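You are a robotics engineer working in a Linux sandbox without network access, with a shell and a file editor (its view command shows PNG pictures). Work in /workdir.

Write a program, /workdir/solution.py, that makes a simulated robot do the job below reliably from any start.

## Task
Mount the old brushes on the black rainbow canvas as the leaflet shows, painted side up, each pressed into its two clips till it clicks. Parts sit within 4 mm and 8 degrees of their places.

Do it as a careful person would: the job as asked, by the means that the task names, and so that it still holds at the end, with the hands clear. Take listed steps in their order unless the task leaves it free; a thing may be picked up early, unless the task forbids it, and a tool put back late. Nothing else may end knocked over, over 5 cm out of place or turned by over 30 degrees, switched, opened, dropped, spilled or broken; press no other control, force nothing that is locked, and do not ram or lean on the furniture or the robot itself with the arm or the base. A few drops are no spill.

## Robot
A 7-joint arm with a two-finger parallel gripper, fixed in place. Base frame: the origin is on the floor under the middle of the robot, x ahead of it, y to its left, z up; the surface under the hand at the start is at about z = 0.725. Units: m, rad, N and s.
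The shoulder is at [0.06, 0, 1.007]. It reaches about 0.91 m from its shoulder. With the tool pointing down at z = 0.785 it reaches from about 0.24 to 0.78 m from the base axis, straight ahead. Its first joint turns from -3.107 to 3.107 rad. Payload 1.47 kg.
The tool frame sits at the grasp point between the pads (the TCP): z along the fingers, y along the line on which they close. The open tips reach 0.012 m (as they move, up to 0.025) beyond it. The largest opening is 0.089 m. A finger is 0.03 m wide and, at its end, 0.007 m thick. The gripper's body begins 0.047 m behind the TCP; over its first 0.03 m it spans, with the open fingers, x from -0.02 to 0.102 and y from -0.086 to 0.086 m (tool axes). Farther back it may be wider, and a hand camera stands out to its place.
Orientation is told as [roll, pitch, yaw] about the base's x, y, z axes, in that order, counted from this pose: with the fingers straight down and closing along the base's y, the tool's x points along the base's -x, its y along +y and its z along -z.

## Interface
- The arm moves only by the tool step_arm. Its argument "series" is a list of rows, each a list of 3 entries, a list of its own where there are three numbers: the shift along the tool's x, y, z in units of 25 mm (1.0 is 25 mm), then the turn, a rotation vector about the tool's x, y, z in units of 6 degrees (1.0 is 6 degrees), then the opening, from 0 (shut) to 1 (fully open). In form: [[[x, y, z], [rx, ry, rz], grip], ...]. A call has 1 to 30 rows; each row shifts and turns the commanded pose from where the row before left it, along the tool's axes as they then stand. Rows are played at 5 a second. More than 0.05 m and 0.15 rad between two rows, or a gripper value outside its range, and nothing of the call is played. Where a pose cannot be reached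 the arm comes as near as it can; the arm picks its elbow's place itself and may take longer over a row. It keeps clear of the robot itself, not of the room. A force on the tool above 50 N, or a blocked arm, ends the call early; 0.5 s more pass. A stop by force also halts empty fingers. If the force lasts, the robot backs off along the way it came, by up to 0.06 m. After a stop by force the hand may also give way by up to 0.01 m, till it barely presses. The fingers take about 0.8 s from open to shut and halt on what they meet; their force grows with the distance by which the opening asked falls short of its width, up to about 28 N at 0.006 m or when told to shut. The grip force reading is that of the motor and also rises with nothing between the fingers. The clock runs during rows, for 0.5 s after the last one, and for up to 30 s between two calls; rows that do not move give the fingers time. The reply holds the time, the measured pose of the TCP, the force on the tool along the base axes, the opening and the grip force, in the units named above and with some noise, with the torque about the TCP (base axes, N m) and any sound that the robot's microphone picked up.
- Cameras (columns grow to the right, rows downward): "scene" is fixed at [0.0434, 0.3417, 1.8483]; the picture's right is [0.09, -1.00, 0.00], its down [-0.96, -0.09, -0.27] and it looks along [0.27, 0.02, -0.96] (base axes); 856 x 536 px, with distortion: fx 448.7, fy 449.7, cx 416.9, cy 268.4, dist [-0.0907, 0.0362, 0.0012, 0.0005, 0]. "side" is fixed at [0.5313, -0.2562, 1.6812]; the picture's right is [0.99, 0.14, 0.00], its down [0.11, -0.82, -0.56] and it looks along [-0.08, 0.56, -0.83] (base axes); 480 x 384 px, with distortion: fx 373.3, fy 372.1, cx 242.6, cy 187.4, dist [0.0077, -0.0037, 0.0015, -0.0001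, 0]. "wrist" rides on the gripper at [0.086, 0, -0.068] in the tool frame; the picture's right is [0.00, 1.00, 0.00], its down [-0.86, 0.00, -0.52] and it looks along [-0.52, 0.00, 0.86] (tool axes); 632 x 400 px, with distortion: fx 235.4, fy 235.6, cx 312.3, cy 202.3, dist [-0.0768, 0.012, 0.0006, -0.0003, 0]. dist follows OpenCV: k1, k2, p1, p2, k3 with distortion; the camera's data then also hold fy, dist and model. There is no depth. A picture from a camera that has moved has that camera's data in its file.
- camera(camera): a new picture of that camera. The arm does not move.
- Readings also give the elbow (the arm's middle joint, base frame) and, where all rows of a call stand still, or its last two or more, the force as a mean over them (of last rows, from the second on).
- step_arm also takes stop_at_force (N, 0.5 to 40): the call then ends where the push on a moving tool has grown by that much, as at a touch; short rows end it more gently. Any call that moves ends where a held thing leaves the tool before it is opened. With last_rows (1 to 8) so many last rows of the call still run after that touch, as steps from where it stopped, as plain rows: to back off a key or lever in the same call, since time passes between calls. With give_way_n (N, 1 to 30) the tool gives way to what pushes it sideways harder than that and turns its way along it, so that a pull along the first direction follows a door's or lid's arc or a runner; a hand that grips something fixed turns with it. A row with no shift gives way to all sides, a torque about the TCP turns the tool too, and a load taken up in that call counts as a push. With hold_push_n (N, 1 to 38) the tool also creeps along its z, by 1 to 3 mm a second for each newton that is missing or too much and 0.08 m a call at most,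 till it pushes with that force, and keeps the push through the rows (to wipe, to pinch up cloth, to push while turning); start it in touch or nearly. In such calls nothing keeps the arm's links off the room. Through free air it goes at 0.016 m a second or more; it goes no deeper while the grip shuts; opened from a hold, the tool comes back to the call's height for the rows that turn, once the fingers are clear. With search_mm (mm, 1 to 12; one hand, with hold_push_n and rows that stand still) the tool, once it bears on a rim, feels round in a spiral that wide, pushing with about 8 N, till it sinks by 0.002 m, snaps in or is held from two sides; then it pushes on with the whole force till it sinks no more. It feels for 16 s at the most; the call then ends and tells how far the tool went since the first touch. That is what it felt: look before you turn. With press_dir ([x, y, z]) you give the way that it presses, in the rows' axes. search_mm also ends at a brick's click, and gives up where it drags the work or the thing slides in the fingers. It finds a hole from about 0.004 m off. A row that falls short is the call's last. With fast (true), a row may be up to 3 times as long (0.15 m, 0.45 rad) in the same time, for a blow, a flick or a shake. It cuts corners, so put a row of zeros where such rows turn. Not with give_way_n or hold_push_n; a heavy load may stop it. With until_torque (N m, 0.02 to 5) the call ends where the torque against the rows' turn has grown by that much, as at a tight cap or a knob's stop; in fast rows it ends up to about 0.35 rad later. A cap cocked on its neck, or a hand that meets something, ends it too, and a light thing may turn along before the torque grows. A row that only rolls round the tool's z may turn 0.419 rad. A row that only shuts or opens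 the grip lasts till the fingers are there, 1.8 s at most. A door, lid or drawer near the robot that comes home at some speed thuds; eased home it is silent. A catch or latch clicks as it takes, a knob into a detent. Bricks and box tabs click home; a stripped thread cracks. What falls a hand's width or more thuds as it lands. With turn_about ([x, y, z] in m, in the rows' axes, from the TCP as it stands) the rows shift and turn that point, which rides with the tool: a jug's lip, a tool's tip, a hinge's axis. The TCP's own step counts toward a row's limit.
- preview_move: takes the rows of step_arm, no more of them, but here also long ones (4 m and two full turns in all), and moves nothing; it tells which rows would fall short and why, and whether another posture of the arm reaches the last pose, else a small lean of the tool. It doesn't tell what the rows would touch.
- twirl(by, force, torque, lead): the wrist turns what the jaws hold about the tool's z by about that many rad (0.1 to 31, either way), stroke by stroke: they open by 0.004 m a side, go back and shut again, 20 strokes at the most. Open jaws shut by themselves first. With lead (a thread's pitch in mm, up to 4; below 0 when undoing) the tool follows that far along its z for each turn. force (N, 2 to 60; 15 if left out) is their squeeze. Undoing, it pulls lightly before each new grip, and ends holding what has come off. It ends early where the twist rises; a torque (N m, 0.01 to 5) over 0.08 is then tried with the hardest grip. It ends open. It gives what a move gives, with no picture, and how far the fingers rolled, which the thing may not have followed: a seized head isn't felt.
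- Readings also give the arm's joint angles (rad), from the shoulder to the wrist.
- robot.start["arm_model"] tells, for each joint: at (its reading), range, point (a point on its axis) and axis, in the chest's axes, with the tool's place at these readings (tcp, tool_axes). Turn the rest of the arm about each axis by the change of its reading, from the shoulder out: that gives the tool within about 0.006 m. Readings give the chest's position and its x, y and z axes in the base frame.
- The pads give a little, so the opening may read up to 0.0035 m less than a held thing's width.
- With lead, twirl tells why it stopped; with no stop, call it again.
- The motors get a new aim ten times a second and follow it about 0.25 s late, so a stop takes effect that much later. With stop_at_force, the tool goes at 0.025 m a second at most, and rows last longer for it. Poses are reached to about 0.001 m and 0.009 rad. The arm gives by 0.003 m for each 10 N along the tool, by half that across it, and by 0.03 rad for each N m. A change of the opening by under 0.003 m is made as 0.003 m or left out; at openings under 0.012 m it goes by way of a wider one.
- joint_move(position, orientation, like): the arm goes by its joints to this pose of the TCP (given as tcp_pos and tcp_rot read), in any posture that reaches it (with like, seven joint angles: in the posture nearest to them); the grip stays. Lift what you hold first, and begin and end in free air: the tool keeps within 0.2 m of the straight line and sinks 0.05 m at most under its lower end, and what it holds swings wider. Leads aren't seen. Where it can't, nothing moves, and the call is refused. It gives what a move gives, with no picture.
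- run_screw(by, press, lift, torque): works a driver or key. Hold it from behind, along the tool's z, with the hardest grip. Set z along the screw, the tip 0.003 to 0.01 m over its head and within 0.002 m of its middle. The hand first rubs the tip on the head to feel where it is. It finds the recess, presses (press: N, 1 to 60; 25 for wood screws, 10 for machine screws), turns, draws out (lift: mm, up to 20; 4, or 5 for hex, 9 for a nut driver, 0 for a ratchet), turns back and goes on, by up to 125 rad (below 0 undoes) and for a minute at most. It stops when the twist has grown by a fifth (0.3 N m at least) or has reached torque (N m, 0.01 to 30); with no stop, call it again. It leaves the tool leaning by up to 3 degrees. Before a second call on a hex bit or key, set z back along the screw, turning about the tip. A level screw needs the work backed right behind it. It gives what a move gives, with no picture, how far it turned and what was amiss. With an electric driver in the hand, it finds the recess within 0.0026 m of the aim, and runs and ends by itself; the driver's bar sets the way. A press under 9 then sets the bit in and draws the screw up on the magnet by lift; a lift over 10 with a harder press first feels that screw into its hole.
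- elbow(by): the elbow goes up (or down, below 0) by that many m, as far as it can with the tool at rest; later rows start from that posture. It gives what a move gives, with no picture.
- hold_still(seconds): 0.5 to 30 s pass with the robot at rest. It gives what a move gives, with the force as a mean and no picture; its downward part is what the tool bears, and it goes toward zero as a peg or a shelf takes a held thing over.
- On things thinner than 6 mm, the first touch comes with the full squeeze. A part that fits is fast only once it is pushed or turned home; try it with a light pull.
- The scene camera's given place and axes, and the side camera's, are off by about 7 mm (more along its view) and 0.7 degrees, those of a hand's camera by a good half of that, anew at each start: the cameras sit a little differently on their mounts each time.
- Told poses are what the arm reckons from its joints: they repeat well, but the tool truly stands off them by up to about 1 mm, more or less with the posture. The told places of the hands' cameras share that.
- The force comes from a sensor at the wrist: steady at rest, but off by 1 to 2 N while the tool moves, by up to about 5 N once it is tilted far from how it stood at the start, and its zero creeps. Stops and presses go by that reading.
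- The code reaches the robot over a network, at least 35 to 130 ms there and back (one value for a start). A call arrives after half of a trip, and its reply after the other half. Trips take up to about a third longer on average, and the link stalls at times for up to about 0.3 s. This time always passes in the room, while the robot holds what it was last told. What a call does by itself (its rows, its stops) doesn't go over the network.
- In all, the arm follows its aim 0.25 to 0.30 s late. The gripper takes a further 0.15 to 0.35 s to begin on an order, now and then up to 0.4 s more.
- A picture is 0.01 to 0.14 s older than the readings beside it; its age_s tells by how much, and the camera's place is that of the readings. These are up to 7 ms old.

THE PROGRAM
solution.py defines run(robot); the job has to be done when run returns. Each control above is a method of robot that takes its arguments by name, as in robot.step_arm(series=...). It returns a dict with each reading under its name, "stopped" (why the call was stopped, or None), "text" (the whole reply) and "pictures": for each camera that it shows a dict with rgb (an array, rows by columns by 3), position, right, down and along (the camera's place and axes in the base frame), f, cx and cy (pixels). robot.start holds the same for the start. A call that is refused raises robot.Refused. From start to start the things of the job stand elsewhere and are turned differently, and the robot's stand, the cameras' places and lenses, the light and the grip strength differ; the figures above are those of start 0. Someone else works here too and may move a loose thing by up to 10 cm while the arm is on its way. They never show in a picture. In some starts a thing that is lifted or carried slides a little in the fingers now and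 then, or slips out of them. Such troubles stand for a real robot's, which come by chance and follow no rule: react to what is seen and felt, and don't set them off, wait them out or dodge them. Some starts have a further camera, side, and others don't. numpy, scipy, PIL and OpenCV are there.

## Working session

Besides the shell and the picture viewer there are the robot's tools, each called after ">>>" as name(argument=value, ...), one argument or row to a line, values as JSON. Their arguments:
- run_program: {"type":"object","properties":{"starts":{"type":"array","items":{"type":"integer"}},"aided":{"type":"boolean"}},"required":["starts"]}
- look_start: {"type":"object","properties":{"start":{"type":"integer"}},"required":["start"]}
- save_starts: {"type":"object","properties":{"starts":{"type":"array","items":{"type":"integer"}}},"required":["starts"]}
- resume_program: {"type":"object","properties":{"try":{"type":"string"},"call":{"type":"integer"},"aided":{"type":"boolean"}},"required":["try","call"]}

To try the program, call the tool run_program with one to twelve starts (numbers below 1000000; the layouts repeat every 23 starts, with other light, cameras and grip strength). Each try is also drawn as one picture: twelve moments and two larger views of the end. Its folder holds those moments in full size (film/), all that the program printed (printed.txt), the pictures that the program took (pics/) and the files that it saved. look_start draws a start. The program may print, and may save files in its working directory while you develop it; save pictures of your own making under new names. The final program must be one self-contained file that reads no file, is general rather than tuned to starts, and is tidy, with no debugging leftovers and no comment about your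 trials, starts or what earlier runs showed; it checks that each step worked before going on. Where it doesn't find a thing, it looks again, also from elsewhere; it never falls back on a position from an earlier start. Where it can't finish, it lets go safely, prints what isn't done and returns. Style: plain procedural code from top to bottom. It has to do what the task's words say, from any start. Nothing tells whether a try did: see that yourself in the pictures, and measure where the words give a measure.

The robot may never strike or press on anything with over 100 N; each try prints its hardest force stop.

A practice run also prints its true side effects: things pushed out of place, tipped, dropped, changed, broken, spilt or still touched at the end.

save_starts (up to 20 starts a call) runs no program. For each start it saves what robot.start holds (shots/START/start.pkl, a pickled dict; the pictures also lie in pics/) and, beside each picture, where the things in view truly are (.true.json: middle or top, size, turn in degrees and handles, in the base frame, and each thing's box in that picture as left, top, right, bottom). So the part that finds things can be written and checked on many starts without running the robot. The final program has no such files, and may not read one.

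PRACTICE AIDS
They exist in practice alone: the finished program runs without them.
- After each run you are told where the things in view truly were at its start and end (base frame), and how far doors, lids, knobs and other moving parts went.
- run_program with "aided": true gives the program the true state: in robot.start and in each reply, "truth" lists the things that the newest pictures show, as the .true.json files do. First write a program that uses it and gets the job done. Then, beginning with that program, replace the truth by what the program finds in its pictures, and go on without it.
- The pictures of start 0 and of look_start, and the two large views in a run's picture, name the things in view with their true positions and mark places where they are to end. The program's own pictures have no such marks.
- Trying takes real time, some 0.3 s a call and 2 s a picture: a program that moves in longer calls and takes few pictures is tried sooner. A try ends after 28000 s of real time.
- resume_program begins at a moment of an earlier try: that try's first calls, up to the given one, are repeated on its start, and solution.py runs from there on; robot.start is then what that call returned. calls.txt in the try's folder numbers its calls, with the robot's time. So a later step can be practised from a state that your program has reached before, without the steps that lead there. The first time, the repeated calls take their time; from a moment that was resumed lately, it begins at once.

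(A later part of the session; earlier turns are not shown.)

View /tmp/m1.png

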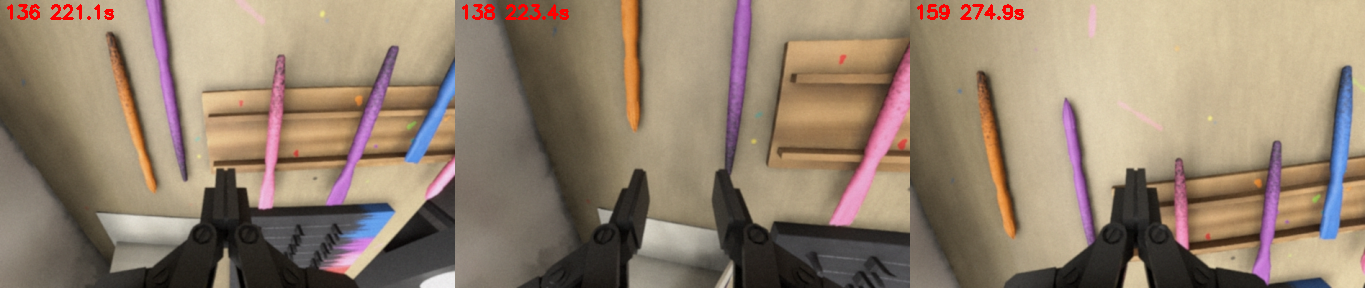

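```bash
cd /workdir && ls && cmp solution.py solution_041.py && wc -l solution.py src/*.py
```

```text
__pycache__
ba0.py
cal009.pkl
clean.py
close.pkl
d22.npy
dat.py
ends.py
ex1.py
ex2.py
ex3.py
ex4.py
ex5.py
ex6.py
fin.py
flt.sh
geo.py
kin.py
lane.sh
lanes.pkl
lanes2.pkl
lib0.py
mc1.py
mc2.py
mc3.py
mk.sh
mkx.sh
mont.py
o1.py
o2.py
ortho0.py
par.sh
picl.py
pics
pl.sh
plotlay.py
r2.py
reach.py
rp.py
rp2.py
rp3.py
rp4.py
rp5.py
runs
short.sh
shots
solution.py
solution_021.py
solution_027.py
solution_041.py
src
src_017
src_020
src_021
src_027
src_041
start0
sub.py
t1.py
truth.py
v1.py
v10.py
v11.py
v12.py
v13.py
v14.py
v15.py
v16.py
v17.py
v18.py
v19.py
v2.py
v20.py
v21.py
v22.py
v23.py
v24.py
v25.py
v26.py
v27.py
v28.py
v29.py
v3.py
v30.py
v31.py
v32.py
v33.py
v34.py
v35.py
v36.py
v37.py
v38.py
v39.py
v4.py
v40.py
v41.py
v42.py
v43.py
v44.py
v45.py
v46.py
v47.py
v48.py
v49.py
v5.py
v50.py
v51.py
v52.py
v53.py
v54.py
v6.py
v7.py
v8.py
v9.py
x1.py
x2.py
x3.py
x4.py
x5.py
x6.py
x7.py
x8.py
  1494 solution.py
    67 src/a_head.py
    56 src/b_cam.py
   178 src/c_canvas.py
   217 src/d_arm.py
    49 src/dev.py
   351 src/e_brush.py
    15 src/e_stub.py
   658 src/f_job.py
  3085 total
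```

```bash
cd /workdir && cat src/a_head.py src/d_arm.py
```

```text
"""Mounts the fourteen painted brushes in their clips on the rainbow canvas, lane by lane.

The hand camera finds the canvas and the loose brushes. Each brush is looked at from close by, gripped, laid on the
lips of its clips, checked for place and roll, and pressed home until the clips are heard to click.
"""
from types import SimpleNamespace

import cv2
import numpy as np
from scipy.optimize import least_squares
from scipy.spatial.transform import Rotation

# Sizes of the kit, in m. Canvas axes: u to the right along the paint, v from the paint to the pegs.
TABLE_Z = 0.725
CANVAS_Z = REST_Z = TABLE_Z + 0.018
HALF_U, HALF_V = 0.202, 0.126
LANES = 14
LANE_PITCH = 0.027
LANE_U = (np.arange(LANES) - 6.5) * LANE_PITCH
PEG_V = np.array([103, 99.25, 94.5, 78.75, 90.25, 95, 98.75, 96, 83.5, 83.75, 113.75, 91, 105.5, 86]) / 1000
CLIP_V = np.array([26.75, 27.5, 25.5, 21.5, 23, 20.25, 29.5, 28, 23.5, 27.5, 28.5, 25.25, 25.25, 24.75]) / 1000
CLIP_GAP = 0.058
PEG_HEIGHT = 0.020
SEAT_HEIGHT = 0.014
TIP_TO_PEG = 0.0059
RADIUS = 0.006
PAINT_SKEW = 0.13  # rad by which a handle's paint is off its upper face

# The leaflet's order: two lanes for each colour; a head width of 0 stands for a pointed brush.
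COLOURS = ["green", "yellow", "orange", "red", "pink", "purple", "blue"]
LENGTH = np.array([195, 194, 188, 180, 190, 194, 188, 191, 179, 179, 207, 184, 203, 180]) / 1000
HEAD_WIDTH = np.array([20, 0, 22, 0, 0, 19, 20, 0, 18, 0, 0, 23, 0, 19]) / 1000
PAINT_RGB = np.array([[150, 205, 70], [235, 225, 70], [230, 140, 55], [215, 55, 55],
                      [230, 120, 180], [170, 75, 190], [55, 125, 210]], float)

UP = np.array([0.0, 0.0, 1.0])
S = SimpleNamespace()  # what is known of the robot and of the table


class GiveUp(Exception):
    """The job can't go on safely."""


def unit(a):
    return np.asarray(a, float) / np.linalg.norm(a)


def wrap(angle):
    return (angle + np.pi) % (2 * np.pi) - np.pi


def turn(vector):
    return cv2.Rodrigues(np.asarray(vector, float))[0]


def turn_vector(matrix):
    return Rotation.from_matrix(matrix).as_rotvec()


def level(angle):
    return np.array([np.cos(angle), np.sin(angle), 0.0])


def bearing(a):
    return np.arctan2(a[1], a[0])


# ---------------------------------------------------------------- arm

FULL_OPENING = 0.089
FINGER_END = 0.0245
CAMERA_AT = np.array([0.086, 0, -0.068])
CAMERA_AXES = np.array([[0, 1, 0], [-0.857, 0, -0.515], [-0.515, 0, 0.857]]).T
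CARRY_Z = CANVAS_Z + 0.085
# Balls [x, y, z, radius] in tool axes that cover the camera, the gripper's body and the wrist.
HAND = np.array([[x, y, z, 0.002] for x in (0.06, 0.105) for y in (-0.023, 0.023) for z in (-0.047, -0.095)]
                + [[0, y, z, 0.025] for y in (-0.045, 0.045) for z in (-0.06, -0.1)]
                + [[0.05, 0, -0.125, 0.03], [0, 0, -0.15, 0.055], [0, 0, -0.2, 0.05], [0, 0, -0.25, 0.055]])


def tool_axes(heading, lean=(0, 0, 0)):
    """Tool with the camera toward heading, and the fingers swung from straight down by the level vector lean."""
    return turn(np.cross(lean, UP)) @ np.array([level(heading), level(heading - np.pi / 2), -UP]).T


def heading_and_lean(axes):
    flat = axes[:, 2] * [1, 1, 0]
    lean = flat * np.arctan2(np.linalg.norm(flat), -axes[2, 2]) / (np.linalg.norm(flat) + 1e-12)
    return bearing(turn(np.cross(lean, UP)).T @ axes[:, 0]), lean


def outward(place):
    return bearing(place - S.shoulder)


def winding(place, axes):
    """How far the wrist is turned from having the camera on the side away from the robot."""
    return wrap(heading_and_lean(axes)[0] - outward(place))


def forward(joints):
    model, spin, shift, axes, points = S.model, np.eye(3), S.chest, [], []
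    for axis, point, angle in zip(model["axis"], model["point"], joints - model["at"]):
        axes.append(spin @ axis)
        points.append(spin @ point + shift)
        spin = spin @ turn(axis * angle)
        shift = points[-1] - spin @ point
    return spin @ model["tcp"] + shift, spin @ model["tool_axes"].T, np.array(axes), np.array(points)


def plain_joints(place, axes):
    """Joint angles for a pose with the elbow up, or None if the pose is too near the arm's limits."""
    joints, free = np.array([outward(place), 0.4, 0, 1.8, 0, 0.9, -winding(place, axes)]), [0, 1, 3, 4, 5, 6]
    for _ in range(25):
        at, turned, joint_axes, points = forward(joints)
        error = np.append(place - at, 0.3 * cv2.Rodrigues(axes @ turned.T)[0])
        if np.linalg.norm(error) < 2e-4:
            inside = 0.62 < joints[3] < 3.1 and joints[5] > 0.22 and abs(joints[4]) < 1.5 and abs(joints[6]) < 3.02
            return joints if inside else None
        jacobian = np.vstack([np.cross(joint_axes, at - points).T, 0.3 * joint_axes.T])[:, free]
        change = jacobian.T @ np.linalg.solve(jacobian @ jacobian.T + 1e-5 * np.eye(6), error)
        joints[free] += change * min(1, 0.5 / np.abs(change).max())
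    return None


def hand_gap(place, axes):
    """Clearance of the hand and of what it holds."""
    balls = HAND if S.held is None else np.vstack([HAND, np.column_stack([S.held, [0.008, 0.008]])])
    points = place + balls[:, :3] @ axes.T
    return min((room_gap(points) - balls[:, 3]).min(), (points[:len(HAND), 2] - HAND[:, 3]).min() - CANVAS_Z - 0.012)


def pose_gap(place, axes):
    """Clearance of hand and wrist in a pose; below zero if it can't be taken."""
    if np.linalg.norm(place - 0.247 * axes[:, 2] - S.shoulder) > 0.725:
        return -1.0
    joints = plain_joints(place, axes)
    return -1.0 if joints is None else min(hand_gap(place, axes), room_gap(forward(joints)[3][5:6])[0] - 0.085)


def poses_between(start, goal, step=0.045):
    """Poses along a straight line; the wrist turns the way that keeps it off its end stops."""
    (heading, lean), (_, goal_lean) = heading_and_lean(start[1]), heading_and_lean(goal[1])
    spin = winding(*goal) - winding(*start) + wrap(outward(goal[0]) - outward(start[0]))
    count = max(np.linalg.norm(goal[0] - start[0]) / step, np.hypot(spin, np.linalg.norm(goal_lean - lean)) / 0.125, 1)
    return [(start[0] + t * (goal[0] - start[0]), tool_axes(heading + t * spin, lean + t * (goal_lean - lean)))
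            for t in np.linspace(0, 1, int(np.ceil(count)) + 1)[1:]]


def note(reply):
    S.place = np.array(reply["tcp_pos"], float)
    S.axes = Rotation.from_euler("xyz", reply["tcp_rot"]).as_matrix() @ np.diag([-1.0, 1.0, -1.0])
    S.force, S.width = np.array(reply["ft_force"], float), reply["gripper_width"]
    S.joints = np.array(reply["joint angles"], float)
    S.clicked |= any(line.startswith("heard") and ("snap" in line or "click" in line) for line in reply["text"].splitlines())


def play(poses, in_touch=False, **options):
    """Sends the tool through the poses. Tells whether it got through without a stop."""
    for first in range(0, len(poses), 30):
        rows = []
        for place, axes in poses[first:first + 30]:
            shift, spin = (place - S.aim[0]) @ S.aim[1], turn_vector(S.aim[1].T @ axes)
            rows.append([(shift / 0.025).tolist(), (spin / np.radians(6)).tolist(), float(S.opening / FULL_OPENING)])
            S.aim = (place, axes)
        reply = S.robot.step_arm(series=rows, **options)
        note(reply)
        if reply["stopped"] or (not in_touch and np.linalg.norm(S.place - S.aim[0]) > 0.006):
            S.aim = (S.place, S.axes)
            return False
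    if not in_touch:
        S.aim = (S.aim[0] + 0.25 * (S.place - S.aim[0]), S.aim[1] @ turn(0.25 * turn_vector(S.aim[1].T @ S.axes)))
    return True


def move(place, axes=None, step=0.045, **options):
    return play(poses_between(S.aim, (place, S.aim[1] if axes is None else axes), step), **options)


def set_opening(opening):
    S.opening = opening
    play([S.aim], in_touch=True)


def feel_down(place, axes, slow=0.01):
    """Goes to a pose, gently over the last stretch, and stops at a touch. Tells whether it touched."""
    near = (place - slow * axes[:, 2], axes)
    poses = poses_between(S.aim, near, 0.005) + poses_between(near, (place, axes), 0.002)
    return not play(poses, in_touch=True, stop_at_force=4)


def detour(pose):
    """A pose over the canvas's middle row, level with the given one, where the hand can turn freely."""
    u, v, _ = in_canvas(pose[0], S.room)
    place = on_canvas(np.clip(u, -0.42, 0.42), np.clip(v, -0.04, 0.0), pose[0][2] - CANVAS_Z, S.room)
    wound = np.clip(winding(*pose) + wrap(outward(pose[0]) - outward(place)), -2.8, 2.8)
    return place, tool_axes(outward(place) + wound, 0.5 * heading_and_lean(pose[1])[1])


def travel(place, axes, above=0.0):
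    """Goes to a pose by a way that keeps clear of the leaflet and, between its ends, above a given height.

    Tells whether it got there; if not, it rises."""
    start, goal = [(spot + max(above - spot[2], 0) * UP, turned) for spot, turned in (S.aim, (place, axes))]
    wanted = min(0.025, hand_gap(*start) - 0.002, hand_gap(*goal) - 0.002)
    ways = []
    for stops in ([], [detour(start)], [detour(goal)], [detour(start), detour(goal)]):
        stops = [start] + stops + [goal]
        poses = [pose for a, b in zip(stops, stops[1:]) for pose in poses_between(a, b)]
        radius = [np.linalg.norm((pose[0] - S.shoulder)[:2]) for pose in [start] + poses]
        too_near_base = min(0.27, radius[0], radius[-1]) - 0.005 - min(radius)
        lack = max(wanted - min(hand_gap(*pose) for pose in poses), too_near_base, 0)
        ways.append((lack + 0.0002 * len(stops), poses))
        if lack == 0:
            break
    up = poses_between(S.aim, start, 0.025) if above > S.aim[0][2] else []
    down = poses_between(goal, (place, axes), 0.025) if above > place[2] else []
    if play(up + min(ways, key=lambda way: way[0])[1] + down + [(place, axes)]):
        return True
    move(S.aim[0] + 0.04 * UP, step=0.01)
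    return False


def straighten_arm():
    """Swings the elbow back over the hand, which must stand high in free air."""
    joints = plain_joints(*S.aim)
    if joints is not None and abs(S.joints[2]) > 0.3:
        orientation = Rotation.from_matrix(S.aim[1] @ np.diag([-1.0, 1.0, -1.0])).as_euler("xyz")
        try:
            note(S.robot.joint_move(position=S.aim[0].tolist(), orientation=orientation.tolist(), like=joints.tolist()))
        except S.robot.Refused:
            note(S.robot.elbow(by=0.3))
        S.aim = (S.place, S.axes)


def go_home():
    """Parks the hand high above the table's front, with the arm in its plain posture."""
    heading = outward(on_canvas(0, 0, canvas=S.room))
    travel(S.shoulder * [1, 1, 0] + 0.38 * level(heading) + 1.05 * UP, tool_axes(heading))
    straighten_arm()


def rise(by):
    """Draws the hand up along its fingers, as far as the arm reaches."""
    return move(S.aim[0] - by * S.aim[1][:, 2], step=0.02)


def held_fast(free_force):
    """Tries what the fingers have shut on with a light pull. Tells whether it resists, and then eases off again."""
    grip = S.aim
    play([(S.place + 0.004 * UP, grip[1])] * 4, in_touch=True)
    DBG('  pull', free_force, S.force)
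    if S.force[2] > free_force[2] - 2.5:
        return False
    play([grip] * 2, in_touch=True)
    return True


def look():
    view = make_view(S.robot.camera(camera="wrist")["pictures"]["wrist"], True, S.width)
    view.tool = (S.place, S.axes)
    return view


def view_from(place, axes):
    """The geometry of the view that the hand camera would have in a pose, with the fingers shut."""
    view = SimpleNamespace(**vars(S.first_view))
    view.place, view.axes, view.opening = place + axes @ CAMERA_AT, axes @ CAMERA_AXES, 0.0
    return view


def look_from(u, v, height, heading, lean):
    """Takes a picture from a place over the canvas's frame, or from the nearest one that the arm can take."""
    heading = S.room[2] + np.pi / 2 + np.radians(heading)
    axes = tool_axes(heading, np.radians(lean) * level(heading))
    place = on_canvas(u, v, height, S.room) - axes @ CAMERA_AT
    middle = S.shoulder * [1, 1, 0] + 0.4 * level(outward(place)) + place[2] * UP
    for share in np.linspace(0, 1, 21):
        if pose_gap(place + share * (middle - place), axes) > 0.03:
            break
    travel(place + share * (middle - place), axes)
    return look()
```

```bash
cd /workdir && cat src/f_job.py
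```

```text
# ---------------------------------------------------------------- getting to know the table

# Camera places for looking over the table: u, v, height, heading and lean in degrees, and the fingers' opening.
OVERVIEW = (0.0, 0.03, 0.37, 0, 13)
SURVEY = [(-0.10, -0.02, 0.23, 75, 0, 0.016), (-0.35, -0.09, 0.31, 0, 20, FULL_OPENING),
          (-0.37, 0.11, 0.32, 0, 28, FULL_OPENING), (0.37, 0.11, 0.32, 0, 28, FULL_OPENING),
          (0.35, -0.09, 0.31, 0, 20, FULL_OPENING), (0.10, -0.02, 0.23, -75, 0, 0.016)]


def begin(robot):
    """Draws the arm in and brings it into its plain posture, elbow up and wrist unwound."""
    start = robot.start
    S.robot, S.mount, S.held, S.opening, S.clicked = robot, np.zeros(6), None, 0.016, False
    S.mounted, S.loose, S.lane, S.setbacks, S.widths = [], [], None, 0, [2 * RADIUS]
    S.model = {key: np.array(start["arm_model"][key], float) for key in ("at", "point", "axis", "tcp", "tool_axes")}
    S.model["axis"] /= np.linalg.norm(S.model["axis"], axis=1, keepdims=True)
    S.chest = np.array(start["chest position"], float)
    S.shoulder = S.chest + S.model["point"][1]
    S.first_view = make_view(start["pictures"]["wrist"])
    note(start)
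    S.aim = (S.place, S.axes)
    inward = S.shoulder * [1, 1, 0] + 0.38 * level(outward(S.place)) + 1.08 * UP
    play([(S.place + t * (inward - S.place), S.axes) for t in np.linspace(0, 1, 11)[1:]])
    (heading, lean), unwind = heading_and_lean(S.axes), S.joints[6]
    play([(inward, tool_axes(heading + t * unwind, (1 - t) * lean)) for t in np.linspace(0, 1, 23)[1:]])
    straighten_arm()


def survey(overview, nudge=0.0):
    """Pictures of the whole table; a nudge shifts the camera's places, for a second look from elsewhere."""
    views = [overview]
    for u, v, height, heading, lean, opening in SURVEY:
        S.opening = opening
        views.append(look_from(u + nudge * np.sign(u), v - abs(nudge) / 2, height, heading, lean))
    return views


def list_loose(views):
    """Notes where the leaflet and the loose brushes are, and the colours of canvas and table in this light."""
    leaflet, contrast = spot_leaflet(views)
    if contrast > 0.3:
        S.leaflet = leaflet
    u, v = np.meshgrid(np.linspace(-0.2, 0.2, 41), np.linspace(0, 0.006, 4))
    S.cast = np.median(chroma(sample(views[0], on_canvas(u * 0.95, v + 0.116))[0]), (0, 1)) - np.float32([0, -0.035])
    S.table_tint = np.median(chroma(sample(views[0], on_canvas(u, v + 0.142, -0.018))[0]), (0, 1)) - S.cast
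    S.loose = spot_brushes(views, range(7))
    for colour in range(7):
        if sum(lane // 2 == colour for lane in S.mounted) + sum(brush.colour == colour for brush in S.loose) < 2:
            S.loose = spot_brushes(views, [colour], S.loose)
    DBG('leaflet', in_canvas(np.append(leaflet[:2], 0)), contrast, 'cast', S.cast, S.table_tint)
    DBG('loose', ' '.join('%d:%.2f/%.2f' % (b.colour, b.match, b.flatness) for b in sorted(S.loose, key=lambda b: b.colour)))


def find_canvas():
    """Finds the canvas, learns how the hand camera sits, and looks over the table."""
    views = [make_view(picture, False) for name, picture in S.robot.start["pictures"].items() if name != "wrist"]
    first = outward(S.place)
    for swing in (0, -0.6, 0.6):
        heading = np.clip(first + swing, -0.9, 1.4)
        move(S.shoulder * [1, 1, 0] + 0.36 * level(heading) + 1.09 * UP, tool_axes(heading, 0.3 * level(heading)))
        guesses = sorted((spot_canvas(view) for view in views + [look()]), key=lambda guess: -guess[1])
        for guess, match in guesses[:2]:
            ahead = in_canvas(S.shoulder, guess)
            if match < 0.6 or not (-0.7 < ahead[1] < -0.2 and abs(ahead[0]) < 0.4):
                continue
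            S.room, S.leaflet = guess, np.append(on_canvas(0, 0.15, canvas=guess)[:2], guess[2])
            overview = look_from(*OVERVIEW)
            S.canvas, match = spot_canvas(overview)
            S.canvas, share = fit_canvas([overview], S.canvas, [0.024, 0.016, 0.01])
            if match > 0.7 and np.linalg.norm(S.canvas[:2] - guess[:2]) < 0.15:
                S.room, S.leaflet = S.canvas, np.append(on_canvas(0, 0.15)[:2], S.canvas[2])
                views = survey(overview)
                S.canvas, share = fit_canvas(views, S.canvas, [0.022, 0.016, 0.01, 0.006, 0.003, 0.003], True)
                DBG('canvas', S.canvas, share, S.mount * 1000)
                if share > 0.6:
                    S.room = S.canvas
                    list_loose(views)
                    return
                S.mount = np.zeros(6)
        views = [make_view(S.robot.camera(camera="scene")["pictures"]["scene"], False)]
    raise GiveUp("The canvas was not found.")


def follow_canvas(views):
    """Follows the canvas in new pictures. Tells whether it is still about where it was."""
    free = [lane for lane in range(LANES) if lane not in S.mounted and lane != S.lane]
    canvas, share = fit_canvas(views, S.canvas, (0.005, 0.003), free_lanes=free)
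    DBG('track', (canvas - S.canvas) * 1000, pegs_seen(views, canvas), share)
    if share < 0.5 or not pegs_agree(views, canvas):
        return False
    S.canvas = canvas
    return True


def overview_canvas():
    """Takes a picture from high up and finds the canvas in it anew, if need be from elsewhere. Gives the picture."""
    S.opening, last = 0.016 if S.held is None else 0.0, S.canvas
    for aside in (0.0, -0.1, 0.1):
        view = look_from(OVERVIEW[0] + aside, *OVERVIEW[1:])
        if follow_canvas([view]):
            return view
        S.canvas = fit_canvas([view], spot_canvas(view)[0], [0.024, 0.016, 0.01, 0.007])[0]
        if follow_canvas([view]) and np.all(np.abs(in_canvas(on_canvas(0, 0), S.room)) < 0.2):
            return view
        S.canvas = last
    raise GiveUp("The canvas is no longer to be found on the table.")


# ---------------------------------------------------------------- taking a brush

GRIP_DEPTH = 0.0045  # how far the fingertips reach below a handle's axis
WIDE, NARROW = 0.021, 0.017  # openings with which the fingers go down round a handle


def middle_offset(lane):
    """Distance from a seated brush's handle tip to the point midway between its clips."""
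    return PEG_V[lane] - TIP_TO_PEG - CLIP_V[lane] + CLIP_GAP / 2


def grip_pose(brush, offset, pitch=0.0, roll=0.0):
    """Tool pose for a grip that far from the handle's tip, with the camera over the handle."""
    point = brush.tip - brush.axis * offset
    heading = bearing(brush.axis)
    axes = tool_axes(heading, np.arcsin(brush.axis[2]) * level(heading)) @ turn([roll, 0, 0]) @ turn([0, pitch, 0])
    wound = winding(point, axes)
    axes = axes @ turn([0, 0, wound - np.clip(wound, -2.96, 2.96)])
    place = point - (FINGER_END - GRIP_DEPTH + 0.012 * abs(np.sin(pitch))) * axes[:, 2]
    return place - max(TABLE_Z - lowest_finger(place, axes, 2 * RADIUS), 0) / -axes[2, 2] * axes[:, 2], axes


def lowest_finger(place, axes, opening):
    return place[2] + FINGER_END * axes[2, 2] - 0.015 * abs(axes[2, 0]) - (opening / 2 + 0.007) * abs(axes[2, 1])


def bite(lane, offset, pitch, roll):
    """How far the upper finger of a leaning hand reaches down the side of a brush that lies on the table."""
    from_corner = np.linspace(0.002, 0.03, 15)
    wide, thick = half_width(lane, offset + np.copysign(1, pitch) * (0.015 - from_corner))
    edge = from_corner * abs(np.sin(pitch)) + (0.008 + 2 * wide) * abs(np.sin(roll))
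    return (RADIUS + 0.414 * thick - edge)[wide > wide.max() - 0.0003].max()


def grip_sites(lane, clutter, tried):
    """Places for the fingers along a brush, with their costs. All of them miss the clips when the brush is laid."""
    middle, sites = middle_offset(lane), []
    offsets = [(middle, 0), (middle - 0.008, 2), (middle + 0.008, 2), (middle + 0.051, 26 if HEAD_WIDTH[lane] else 14)]
    offsets += [(offset, 12 + 200 * (middle - 0.051 - offset)) for offset in np.arange(middle - 0.051, 0.014, -0.012)]
    for offset, cost in offsets:
        for aside, opening, extra in ((0, WIDE, 6 * len(tried)), (0, NARROW, 3), (-0.0025, NARROW, 9), (0.0025, NARROW, 9)):
            blocked = 0
            if clutter is not None:
                across = np.abs(np.arange(-24, 25) * 0.001 - aside) - opening / 2
                rows = clutter[int(offset * 1000) + 4:int(offset * 1000) + 37]
                under = rows[:, (across > -0.0005) & (across < 0.008) & (np.abs(np.arange(-24, 25)) > 8)]
                blocked = np.sqrt(under.mean())
            for old in tried:
                extra += 25 * np.exp(-abs(offset - old.offset) / 0.03) + 12 * (offset == old.offset and aside == old.aside)
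            sites.append(SimpleNamespace(offset=offset, aside=aside, opening=opening, blocked=blocked, cost=cost + extra))
    clearest = min(site.blocked for site in sites)
    for site in sites:
        site.cost += 120 * max(site.blocked - clearest - 0.12, 0)
    return sorted(sites, key=lambda site: site.cost)


def lean_for(brush, lane, offset):
    """The least lean with which the arm can grip a brush at an offset and lay it in its lane: cost, pitch and roll."""
    leans = [(20 * abs(pitch) + 35 * abs(roll), pitch, roll)
             for pitch in np.radians([0, 6, -6, 12, -12, 18, -18, 24]) for roll in np.radians(np.arange(-26, 27, 2))]
    if (brush.tip - brush.axis * offset)[2] < TABLE_Z + RADIUS + 0.003:
        leans = [(cost + 1.5e6 * max(0.0055 - bite(lane, offset, *lean), 0) ** 2, *lean)
                 for cost, *lean in leans if bite(lane, offset, *lean) > 0]
    best = (np.inf, 0.0, 0.0)
    for cost, pitch, roll in sorted(leans):
        if cost >= best[0]:
            break
        place, axes = grip_pose(brush, offset, pitch, roll)
        gap = pose_gap(place, axes)
        gap = min(gap, pose_gap(place - 0.05 * axes[:, 2], axes)) if gap > 0 else gap
        cost += 1200 * max(0.02 - gap, 0)
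        if gap > 0 and cost < best[0] and pose_gap(*grip_pose(lane_brush(lane), offset, pitch)) > 0:
            best = (cost, pitch, roll)
    return best


def plan_grip(brush, lane, clutter=None, tried=()):
    """The most upright grip that the arm can take with room to spare, or None."""
    best, leans = None, {}
    for site in grip_sites(lane, clutter, tried):
        if best and site.cost >= best.cost:
            break
        if site.offset not in leans:
            leans[site.offset] = lean_for(brush, lane, site.offset)
        cost, site.pitch, site.roll = leans[site.offset]
        site.cost += cost + 100 * abs(site.roll) * (site.opening == WIDE) * (brush.tip[2] < REST_Z - 0.006)
        if site.cost < (best.cost if best else np.inf):
            best = site
    return best


def drag_in(brush, lane, away):
    """Grips a far-off brush wherever the fingers reach it and pulls it along the table. Tells whether they did reach it."""
    grips = [(abs(pitch) + 2 * abs(roll), offset, pitch, roll) for offset in np.arange(0.02, LENGTH[lane] - 0.055, 0.015)
             for pitch in np.radians(np.arange(-36, 37, 6)) for roll in np.radians(np.arange(-20, 21, 5))]
    for _, offset, pitch, roll in sorted(grip for grip in grips if bite(lane, *grip[1:]) > 0.003):
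        place, axes = grip_pose(brush, offset, pitch, roll)
        if all(pose_gap(spot, axes) > 0.005 for spot in (place, place - 0.03 * axes[:, 2], place - 0.06 * away)):
            DBG('drag in', offset, pitch, roll)
            if close_on(brush, SimpleNamespace(offset=offset, pitch=pitch, roll=roll, aside=0.0, opening=WIDE)):
                move(place + 0.002 * UP, step=0.002)
                move(S.aim[0] - 0.06 * away, step=0.005, stop_at_force=4)
                DBG('dragged', (S.place - place) * 1000, S.force)
            let_go()
            return True
    return False


def sweep_in(brush, lane, away):
    """Reaches over a far-off brush that lies crosswise, and sweeps it along the table with the parted fingers."""
    slant, corner = np.arcsin(away @ brush.axis), np.array([-0.015, 0, FINGER_END])
    for shift, lean in [(shift, lean) for shift in np.arange(0, 0.07, 0.01) for lean in np.arange(0.3, 0.81, 0.02)]:
        behind = 0.025 * abs(np.tan(slant)) + (0.006 + 0.008 * lean) / np.cos(slant)
        edge = brush.tip - brush.axis * (LENGTH[lane] / 2 + np.copysign(shift, slant)) + behind * away
        edge[2] = TABLE_Z + 0.003
        axes, end_axes = tool_axes(outward(edge), lean * away), tool_axes(outward(edge), 0.6 * lean * away)
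        place, end = edge - axes @ corner, edge - 0.085 * away - end_axes @ corner
        if min(pose_gap(place, axes), pose_gap(end, end_axes)) > 0.005:
            S.opening = 0.036
            DBG('sweep in', shift, lean, slant)
            if travel(place + 0.03 * UP - 0.01 * away, axes) and move(place + 0.012 * UP, step=0.005):
                feel_down(place, axes)
                DBG('behind', (S.place - place) * 1000, S.force, S.joints)
                move(end, end_axes, 0.005, stop_at_force=4)
                DBG('swept', (S.place - end) * 1000, S.force, S.joints)
                move(S.aim[0] + 0.005 * away + 0.05 * UP, step=0.02)
            return


def draw_in(brush, lane):
    """Brings a brush that lies too far off for a good grip nearer to the robot."""
    middle = brush.tip - brush.axis * LENGTH[lane] / 2
    away = level(outward(middle))
    if (middle - S.shoulder) @ away > 0.7 and leaflet_gap(middle[None])[0] > 0.06:
        crosswise = abs(away @ brush.axis)
        if (crosswise < 0.4 or not drag_in(brush, lane, away)) and crosswise < 0.8:
            sweep_in(brush, lane, away)


def side_view_pose(pose):
    """A tool pose with room for the hand from which the camera sees a whole brush from one side, or None."""
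    options, across = [], level(pose[3] + np.pi / 2)
    for spin in (0, 0.6, -0.6, 1.57, -1.57, 2.5, -2.5, 3.14):
        ahead = level(pose[3] + spin)
        for height, lean, forth in ((0.17, 0, 0.08), (0.17, 0.3, 0.06), (0.22, 0, 0.08), (0.22, 0.3, 0.04), (0.2, 0.6, 0),
                                    (0.2, 0.7, -0.07), (0.2, 0.9, -0.14)):
            axes = tool_axes(pose[3] + spin, lean * ahead)
            for aside in (0.1, -0.1, 0.07, -0.07, 0.15, -0.15):
                place = pose[:3] + forth * np.cos(spin) * level(pose[3]) + aside * across + height * UP - axes @ CAMERA_AT
                far, hidden = np.linalg.norm((place - S.shoulder)[:2]), 1 - sight_of(view_from(place, axes), pose)
                cost = 0.4 * abs(spin) + lean + 8 * height + 12 * abs(abs(aside) - 0.1) + 2 * abs(far - 0.45) + 8 * hidden
                options.append((cost + (abs(winding(place, axes)) > 2.8), len(options), place, axes))
    return next(((place, axes) for _, _, place, axes in sorted(options) if pose_gap(place, axes) > 0.025), None)


def look_down(brush, grip):
    """A picture of a brush from above its grip pose, with the camera as near over its tip as there is room."""
    place, axes = grip_pose(brush, grip.offset, grip.pitch, grip.roll)
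    ahead = (brush.tip - place) @ axes[:, 0] - CAMERA_AT[0] + 0.004
< truncated lines 268-313 >
...only_one):
        return None
    return as_brush(pose, lane), clutter_beside(views[1], as_brush(pose, lane), lane)


def seek(lane, least_match, twins):
    """Examines the loose brushes of a lane's colour, the likeliest first. Gives the first that suits, or None.

    It passes over those that lie where the colour's other brush is known to be."""
    same = [brush for brush in S.loose if brush.colour == lane // 2]
    wanted = [brush for brush in same if not any(same_bar(brush.pose, twin.pose) for twin in twins)]
    for found in sorted(wanted, key=lambda brush: -suits(lane, brush.flatness) - min(brush.match, 0.5))[:3]:
        sight = examine(found, lane, least_match, lane ^ 1 in S.mounted or len(wanted) < len(same))
        if sight:
            S.loose = [brush for brush in S.loose if brush is not found]
            return sight
    return None


def close_on(brush, grip):
    """Feels its way down round a brush and shuts the fingers. Tells whether they hold something of its size."""
    place, axes = grip_pose(brush, grip.offset, grip.pitch, grip.roll)
    place = place + grip.aside * level(bearing(brush.axis) - np.pi / 2)
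    S.opening = grip.opening
    if not travel(place - 0.03 * axes[:, 2], axes):
        return False
    free_force = S.force
    feel_down(place, axes)
    short = (place - S.place) @ axes[:, 2]
    DBG('down', 'short', short * 1000, 'low', (lowest_finger(S.place, S.axes, S.opening) - TABLE_Z) * 1000, 'err', (S.place - place) @ axes * 1000, S.force, S.joints)
    if short > 0.003:
        return False
    if lowest_finger(place, axes, grip.opening) < TABLE_Z + 0.0005:
        play([(place + 0.0025 * axes[:, 2], axes)], in_touch=True)
    set_opening(0.0)
    DBG('shut', S.width, S.force, (S.place - place) @ axes * 1000)
    u, v, height = in_canvas(place)
    over_canvas = abs(u) < HALF_U + 0.02 and abs(v) < HALF_V + 0.02 and height > FINGER_END - 0.003
    return 0.006 < S.width < 0.024 and not (over_canvas and held_fast(free_force))


def take(brush, clutter, lane, tried):
    """Grips a brush where the fingers have room, and lifts it. Gives the grip, or None."""
    for _ in range(4):
        grip = plan_grip(brush, lane, clutter, tried)
        DBG('grip', grip)
        if grip:
            tried.append(grip)
        if grip is None or (len(tried) == 3 and abs(grip.roll) > 0.3 and brush.tip[2] < REST_Z):
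            draw_in(brush, lane)
            return None
        if close_on(brush, grip):
            S.held = (np.array([brush.tip, brush.tip - brush.axis * LENGTH[lane]]) - S.place) @ S.axes * [1, 0, 1]
            TAG('shut', lane)
            grip.view = look()
            if len(tried) < 4 and not gripped_as_seen(grip.view, lane):
                let_go()
                return None
            if abs(S.width - 2 * RADIUS) < 0.0006:
                S.widths.append(S.width)
            rise(max(CARRY_Z - brush.tip[2] + brush.axis[2] * grip.offset, 0.04))
            return grip if still_held() else None
        shut = S.opening == 0
        set_opening(grip.opening)
        rise(0.04)
        if shut:
            return None
    return None


def still_held():
    if S.width < 0.005:
        S.held = None
    return S.held is not None


# ---------------------------------------------------------------- mounting a brush

def hold_pose(brush, roll):
    """Tool pose that puts the held brush where the given one lies."""
    along = unit(S.held[0] - S.held[1])
    axes = tool_axes(bearing(brush.axis)) @ turn([roll, 0, 0]) @ turn([0, np.arctan2(along[2], along[0]), 0])
    return brush.tip - axes @ S.held[0], axes


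def let_go():
    set_opening(max(S.width, 2 * RADIUS) + 0.0045)
    S.held = None
    rise(0.035)


def put_back(grip):
    """Lays the held brush back where it was taken."""
    place, axes = grip.view.tool
    travel(place - 0.06 * axes[:, 2], axes, CARRY_Z + 0.04)
    for _ in range(3):
        if not feel_down(place, axes, 0.002):
            break
    let_go()


def lower(place, axes):
    """Lowers the held brush onto the lips of its clips. Gives how far above them something stopped it."""
    near = place - 0.0025 * axes[:, 2]
    for _ in range(2):
        if not feel_down(near, axes, 0.004):
            play([(place, axes)] * 2, in_touch=True)
            break
    DBG('laid', _, (S.place - place) @ axes * 1000, S.force, S.width, S.joints)
    return (place - S.place) @ axes[:, 2]


def lay(lane, grip):
    """Carries the held brush to its lane, lays it on the lips of its clips and lets go. Tells whether it got there."""
    roll = np.clip(grip.roll / 2, -0.14, 0.14)
    for attempt in range(3):
        place, axes = hold_pose(lane_brush(lane), roll)
        ahead = canvas_axes()[1]
        spot = place + 0.05 * UP + (0.105 - (place + axes @ CAMERA_AT - on_canvas(0, 0)) @ ahead) * ahead
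        arrived = travel(spot, axes @ turn([0, max(0.0, 0.14 - grip.pitch), 0]), CARRY_Z + FINGER_END - GRIP_DEPTH)
        if not still_held():
            return False
        TAG('carry', lane)
        view = look()
        if arrived and (follow_canvas([view]) or attempt):
            break
        overview_canvas()
    held = slide_in_hand(grip.view, view) if arrived else None
    if held is not None:
        S.held, S.clicked = held, False
        place, axes = hold_pose(lane_brush(lane), roll)
        move(place - 0.02 * axes[:, 2], axes, 0.02)
        if not still_held():
            return False
        if lower(place, axes) < 0.009:
            let_go()
            return True
    put_back(grip)
    return False


def inspect(lane, least_speckle=0.009):
    """Looks at a lane from both sides. Gives the brush's roll and how far it is short of its peg.

    Gives None if no brush lies there with its speckled handle toward the peg."""
    for attempt in range(2):
        axes, views = tool_axes(S.canvas[2] + np.pi / 2, 0.2 * canvas_axes()[1]), []
        S.opening = 0.0
        for side in (-1, 1):
            travel(on_canvas(LANE_U[lane] + side * 0.125, PEG_V[lane], 0.135) - axes @ CAMERA_AT, axes, CANVAS_Z + 0.095)
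            TAG('lane', lane)
            views.append(look())
        if follow_canvas(views) or attempt:
            roll, short, match = read_lane(views, lane)
            speckle = np.mean([(end_looks(view, lane, lane_pose(lane), 1, np.mean) or [0.02])[0] for view in views])
            DBG('inspect', np.degrees(roll), short * 1000, match, speckle)
            return (roll, short) if match > 0.83 and (speckle > least_speckle or abs(roll) > 1.7) else None
        overview_canvas()


def lane_grip(lane, lean, swing, along, lift=0.0):
    """Tool pose for a grip between a lane's clips. A swing of 1 turns the brush across the handles of its neighbours."""
    point = on_canvas(LANE_U[lane], CLIP_V[lane] - CLIP_GAP / 2, SEAT_HEIGHT + 0.001 + 0.011 * swing + lift)
    axis = level(S.canvas[2] + (1 + swing) * np.pi / 2)
    return grip_pose(SimpleNamespace(tip=point, axis=axis), -along, 0.0, lean)


def close_in_lane(lane, lean=0.0, swing=0, along=0.0):
    """Shuts the fingers on the brush that lies in a lane.

    Gives the force reading from free air, or None if they hold nothing."""
    place, axes = lane_grip(lane, lean, swing, along)
    S.opening = 0.0185 + 0.003 * swing
    if travel(place - 0.03 * axes[:, 2], axes):
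        free_force = S.force
        feel_down(place, axes)
        if (place - S.place) @ axes[:, 2] < 0.0037:
            set_opening(0.0)
        DBG('lane grip', lean, swing, along, S.width, (S.place - place) @ axes * 1000, S.joints)
        if 0.009 < S.width < 0.0145:
            return free_force
    return None


def on_edge(lane):
    """Tells from its width between upright fingers whether the eight-sided handle lies on an edge instead of a face."""
    wider = close_in_lane(lane) is not None and S.width > np.median(S.widths) + 0.00055
    let_go()
    return wider


def regrip(lane, first, last, shift):
    """Takes the brush with a first lean and swing, shifts it toward the peg and lays it back with the last ones."""
    first = np.append(first, -np.clip(shift, -0.007, 0.007))
    last = np.append(last, first[2] + shift)
    free_force = close_in_lane(lane, *first)
    if free_force is not None and not S.clicked:
        S.clicked = held_fast(free_force)
    if free_force is not None and not S.clicked:
        DBG('regrip', first, last)
        lift, count = (0.005, 7) if first[1] == last[1] else (0.022, 15)
        poses = [lane_grip(lane, *state, lift) for state in np.linspace(first, last, count)]
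        play(poses_between(S.aim, poses[0], 0.008) + poses[1:])
        lower(*lane_grip(lane, *last))
    let_go()
    return free_force is not None


def set_right(lane, steps, shift):
    """Rolls the brush to the right by so many of its handle's eight faces, and shifts it toward the peg.

    For each face the hand leans over an empty lane. If there is none beside it, the brush is laid crosswise meanwhile."""
    left, right = lane - 1 in S.mounted, lane + 1 in S.mounted
    lean, swing = -0.57 if right and not left else 0.57, int(left and right and steps != 0)
    in_lane, upright, leaning = (0.0, 0), (0.0, swing), (lean, swing)
    moves = [(in_lane, upright)] * swing + [(upright, leaning) if steps * lean > 0 else (leaning, upright)] * abs(steps)
    if swing or steps * lean >= 0:
        moves.append((upright, in_lane))
    return all(S.clicked or regrip(lane, *ends, shift if k == 0 else 0.0) for k, ends in enumerate(moves))


def press(lane):
    """Presses the brush down between its clips with the shut fingertips, until it clicks or clearly won't."""
    axes = tool_axes(S.canvas[2] + np.pi / 2)
    top = on_canvas(LANE_U[lane], CLIP_V[lane] - CLIP_GAP / 2, SEAT_HEIGHT + 0.001 + RADIUS + FINGER_END)
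    S.opening = 0.0
    if not travel(top + 0.02 * UP, axes):
        return
    free_force, aim = S.force, top + 0.002 * UP
    play(poses_between(S.aim, (aim, axes), 0.006) + [(aim, axes)] * 2)
    rest, push = S.force, np.zeros(3)
    touched_early = rest[2] >= free_force[2] + 2.5
    while not (S.clicked or touched_early) and push[2] < 41 and aim[2] > top[2] - 0.034 and S.place[2] > top[2] - 0.005:
        down = 0.005 if push[2] < 2 else 0.0025 if push[2] < 33 else 0.0012
        # The arm gives outward under load, so the aim is drawn inward as it sinks, and away from any side force.
        inward = 0.46 * min(down, max(top[2] - aim[2] + down, 0))
        aim = aim - down * UP - inward * level(outward(top)) + 0.0001 * push * [1, 1, 0]
        if not play([(aim, axes)], in_touch=True):
            break
        push, before = S.force - rest, push[2]
        if push[2] < 0.4 * before - 2:
            break
        DBG('  press', (aim - top) * 1000, (S.place - top) * 1000, push, S.clicked)
    play(poses_between(S.aim, (top + 0.002 * UP, axes), 0.008) + [(top + 0.03 * UP, axes)])
    DBG('pressed', S.clicked, push[2], rest - free_force)


def seat(lane):
    """Sets the brush that lies in a lane right and presses it home. Tells whether it clicked."""
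    corrections, presses, pressed = 0, 0, False
    while not S.clicked and presses < 3 and corrections < 6:
        state = inspect(lane, 0.015 if presses else 0.009)
        if state is None:
            return False
        roll, short = state
        rolled = abs(roll) > np.radians((20, 20, 27, 55, 55, 55)[corrections] - 8 * pressed)
        if rolled or ((pressed or abs(roll) > np.radians(6)) and on_edge(lane)):
            steps = int(-np.copysign(max(round(abs(roll) / (np.pi / 4)), 1), roll))
        elif pressed or abs(short) > 0.0017 + 0.0007 * corrections:
            steps = 0
        else:
            press(lane)
            presses, pressed = presses + 1, True
            continue
        corrections, pressed = corrections + 1, False
        if not set_right(lane, steps, short if abs(short) > 0.0007 else 0.0):
            return False
    return S.clicked


def mount(lane):
    """Fetches a lane's brush and mounts it. Looks over the table again whenever the brush isn't where it was seen."""
    S.lane, tried, twins = lane, [], []
    for attempt in range(5):
        if abs(S.joints[2]) > 0.9:
            go_home()
        S.clicked = False
        sight = seek(lane, 0.47 - 0.04 * attempt, twins)
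        grip = sight and take(*sight, lane, tried)
        if grip:
            tried = []
            if not twins and lane ^ 1 not in S.mounted:
                twins = [brush for brush in S.loose if brush.colour == lane // 2 and brush.match > 0.42][:1]
            if lay(lane, grip) and seat(lane):
                return True
        elif S.clicked and inspect(lane):
            return True
        S.setbacks += 1
        if S.setbacks > 20:
            raise GiveUp("Too much has gone wrong to go on safely.")
        TAG('survey', lane)
        list_loose(survey(overview_canvas(), 0.03 * (attempt % 3 - 1) * (attempt > 0)))
    return False


def seen_mounted(view, lane):
    """Tells whether a picture shows a handle, brighter than the canvas, along the line through a lane's clips."""
    along = np.linspace(CLIP_V[lane] - CLIP_GAP, PEG_V[lane] - 0.045, 30)
    u, v = np.meshgrid(LANE_U[lane] + np.array([-0.003, 0, 0.003]), along)
    handle = sample(view, on_canvas(u, v, SEAT_HEIGHT))[0].max(-1)
    margin = sample(view, on_canvas(u, HALF_V - 0.005))[0].max(-1)
    DBG('final', lane, np.median(handle.min(1)) / np.median(margin))
    return np.median(handle.min(1)) > 1.4 * np.median(margin)


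def put_down():
    """Sets what the fingers hold down gently on whatever is below, and lets go."""
    if S.held is not None:
        feel_down(np.append(S.aim[0][:2], TABLE_Z + FINGER_END + 0.002), S.aim[1])
        let_go()


def mount_all():
    """Goes through the lanes in the leaflet's order, checks them in a picture and returns to those that are left."""
    for first_round in (True, False, False):
        failed = None
        for lane in range(LANES):
            # Turning a flat brush over takes an empty lane beside it, so the lane after a failed one waits a round.
            if lane in S.mounted or (first_round and failed == lane - 1):
                continue
            if mount(lane):
                S.mounted.append(lane)
            else:
                failed = lane
            DBG('LANE', lane, lane in S.mounted)
        TAG('end', -1)
        view = overview_canvas()
        S.mounted = [lane for lane in S.mounted if seen_mounted(view, lane)]
        if len(S.mounted) == LANES:
            break


def run(robot):
    try:
        begin(robot)
        find_canvas()
        mount_all()
        go_home()
    except (GiveUp, robot.Refused) as trouble:
        print("Stopped:", trouble)
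        S.aim = (S.place, S.axes)
        put_down()
    for lane in range(LANES):
        if lane not in S.mounted:
            kind = "flat" if HEAD_WIDTH[lane] else "pointed"
            print(f"Not done: the {kind} {COLOURS[lane // 2]} brush is not in its clips.")
```

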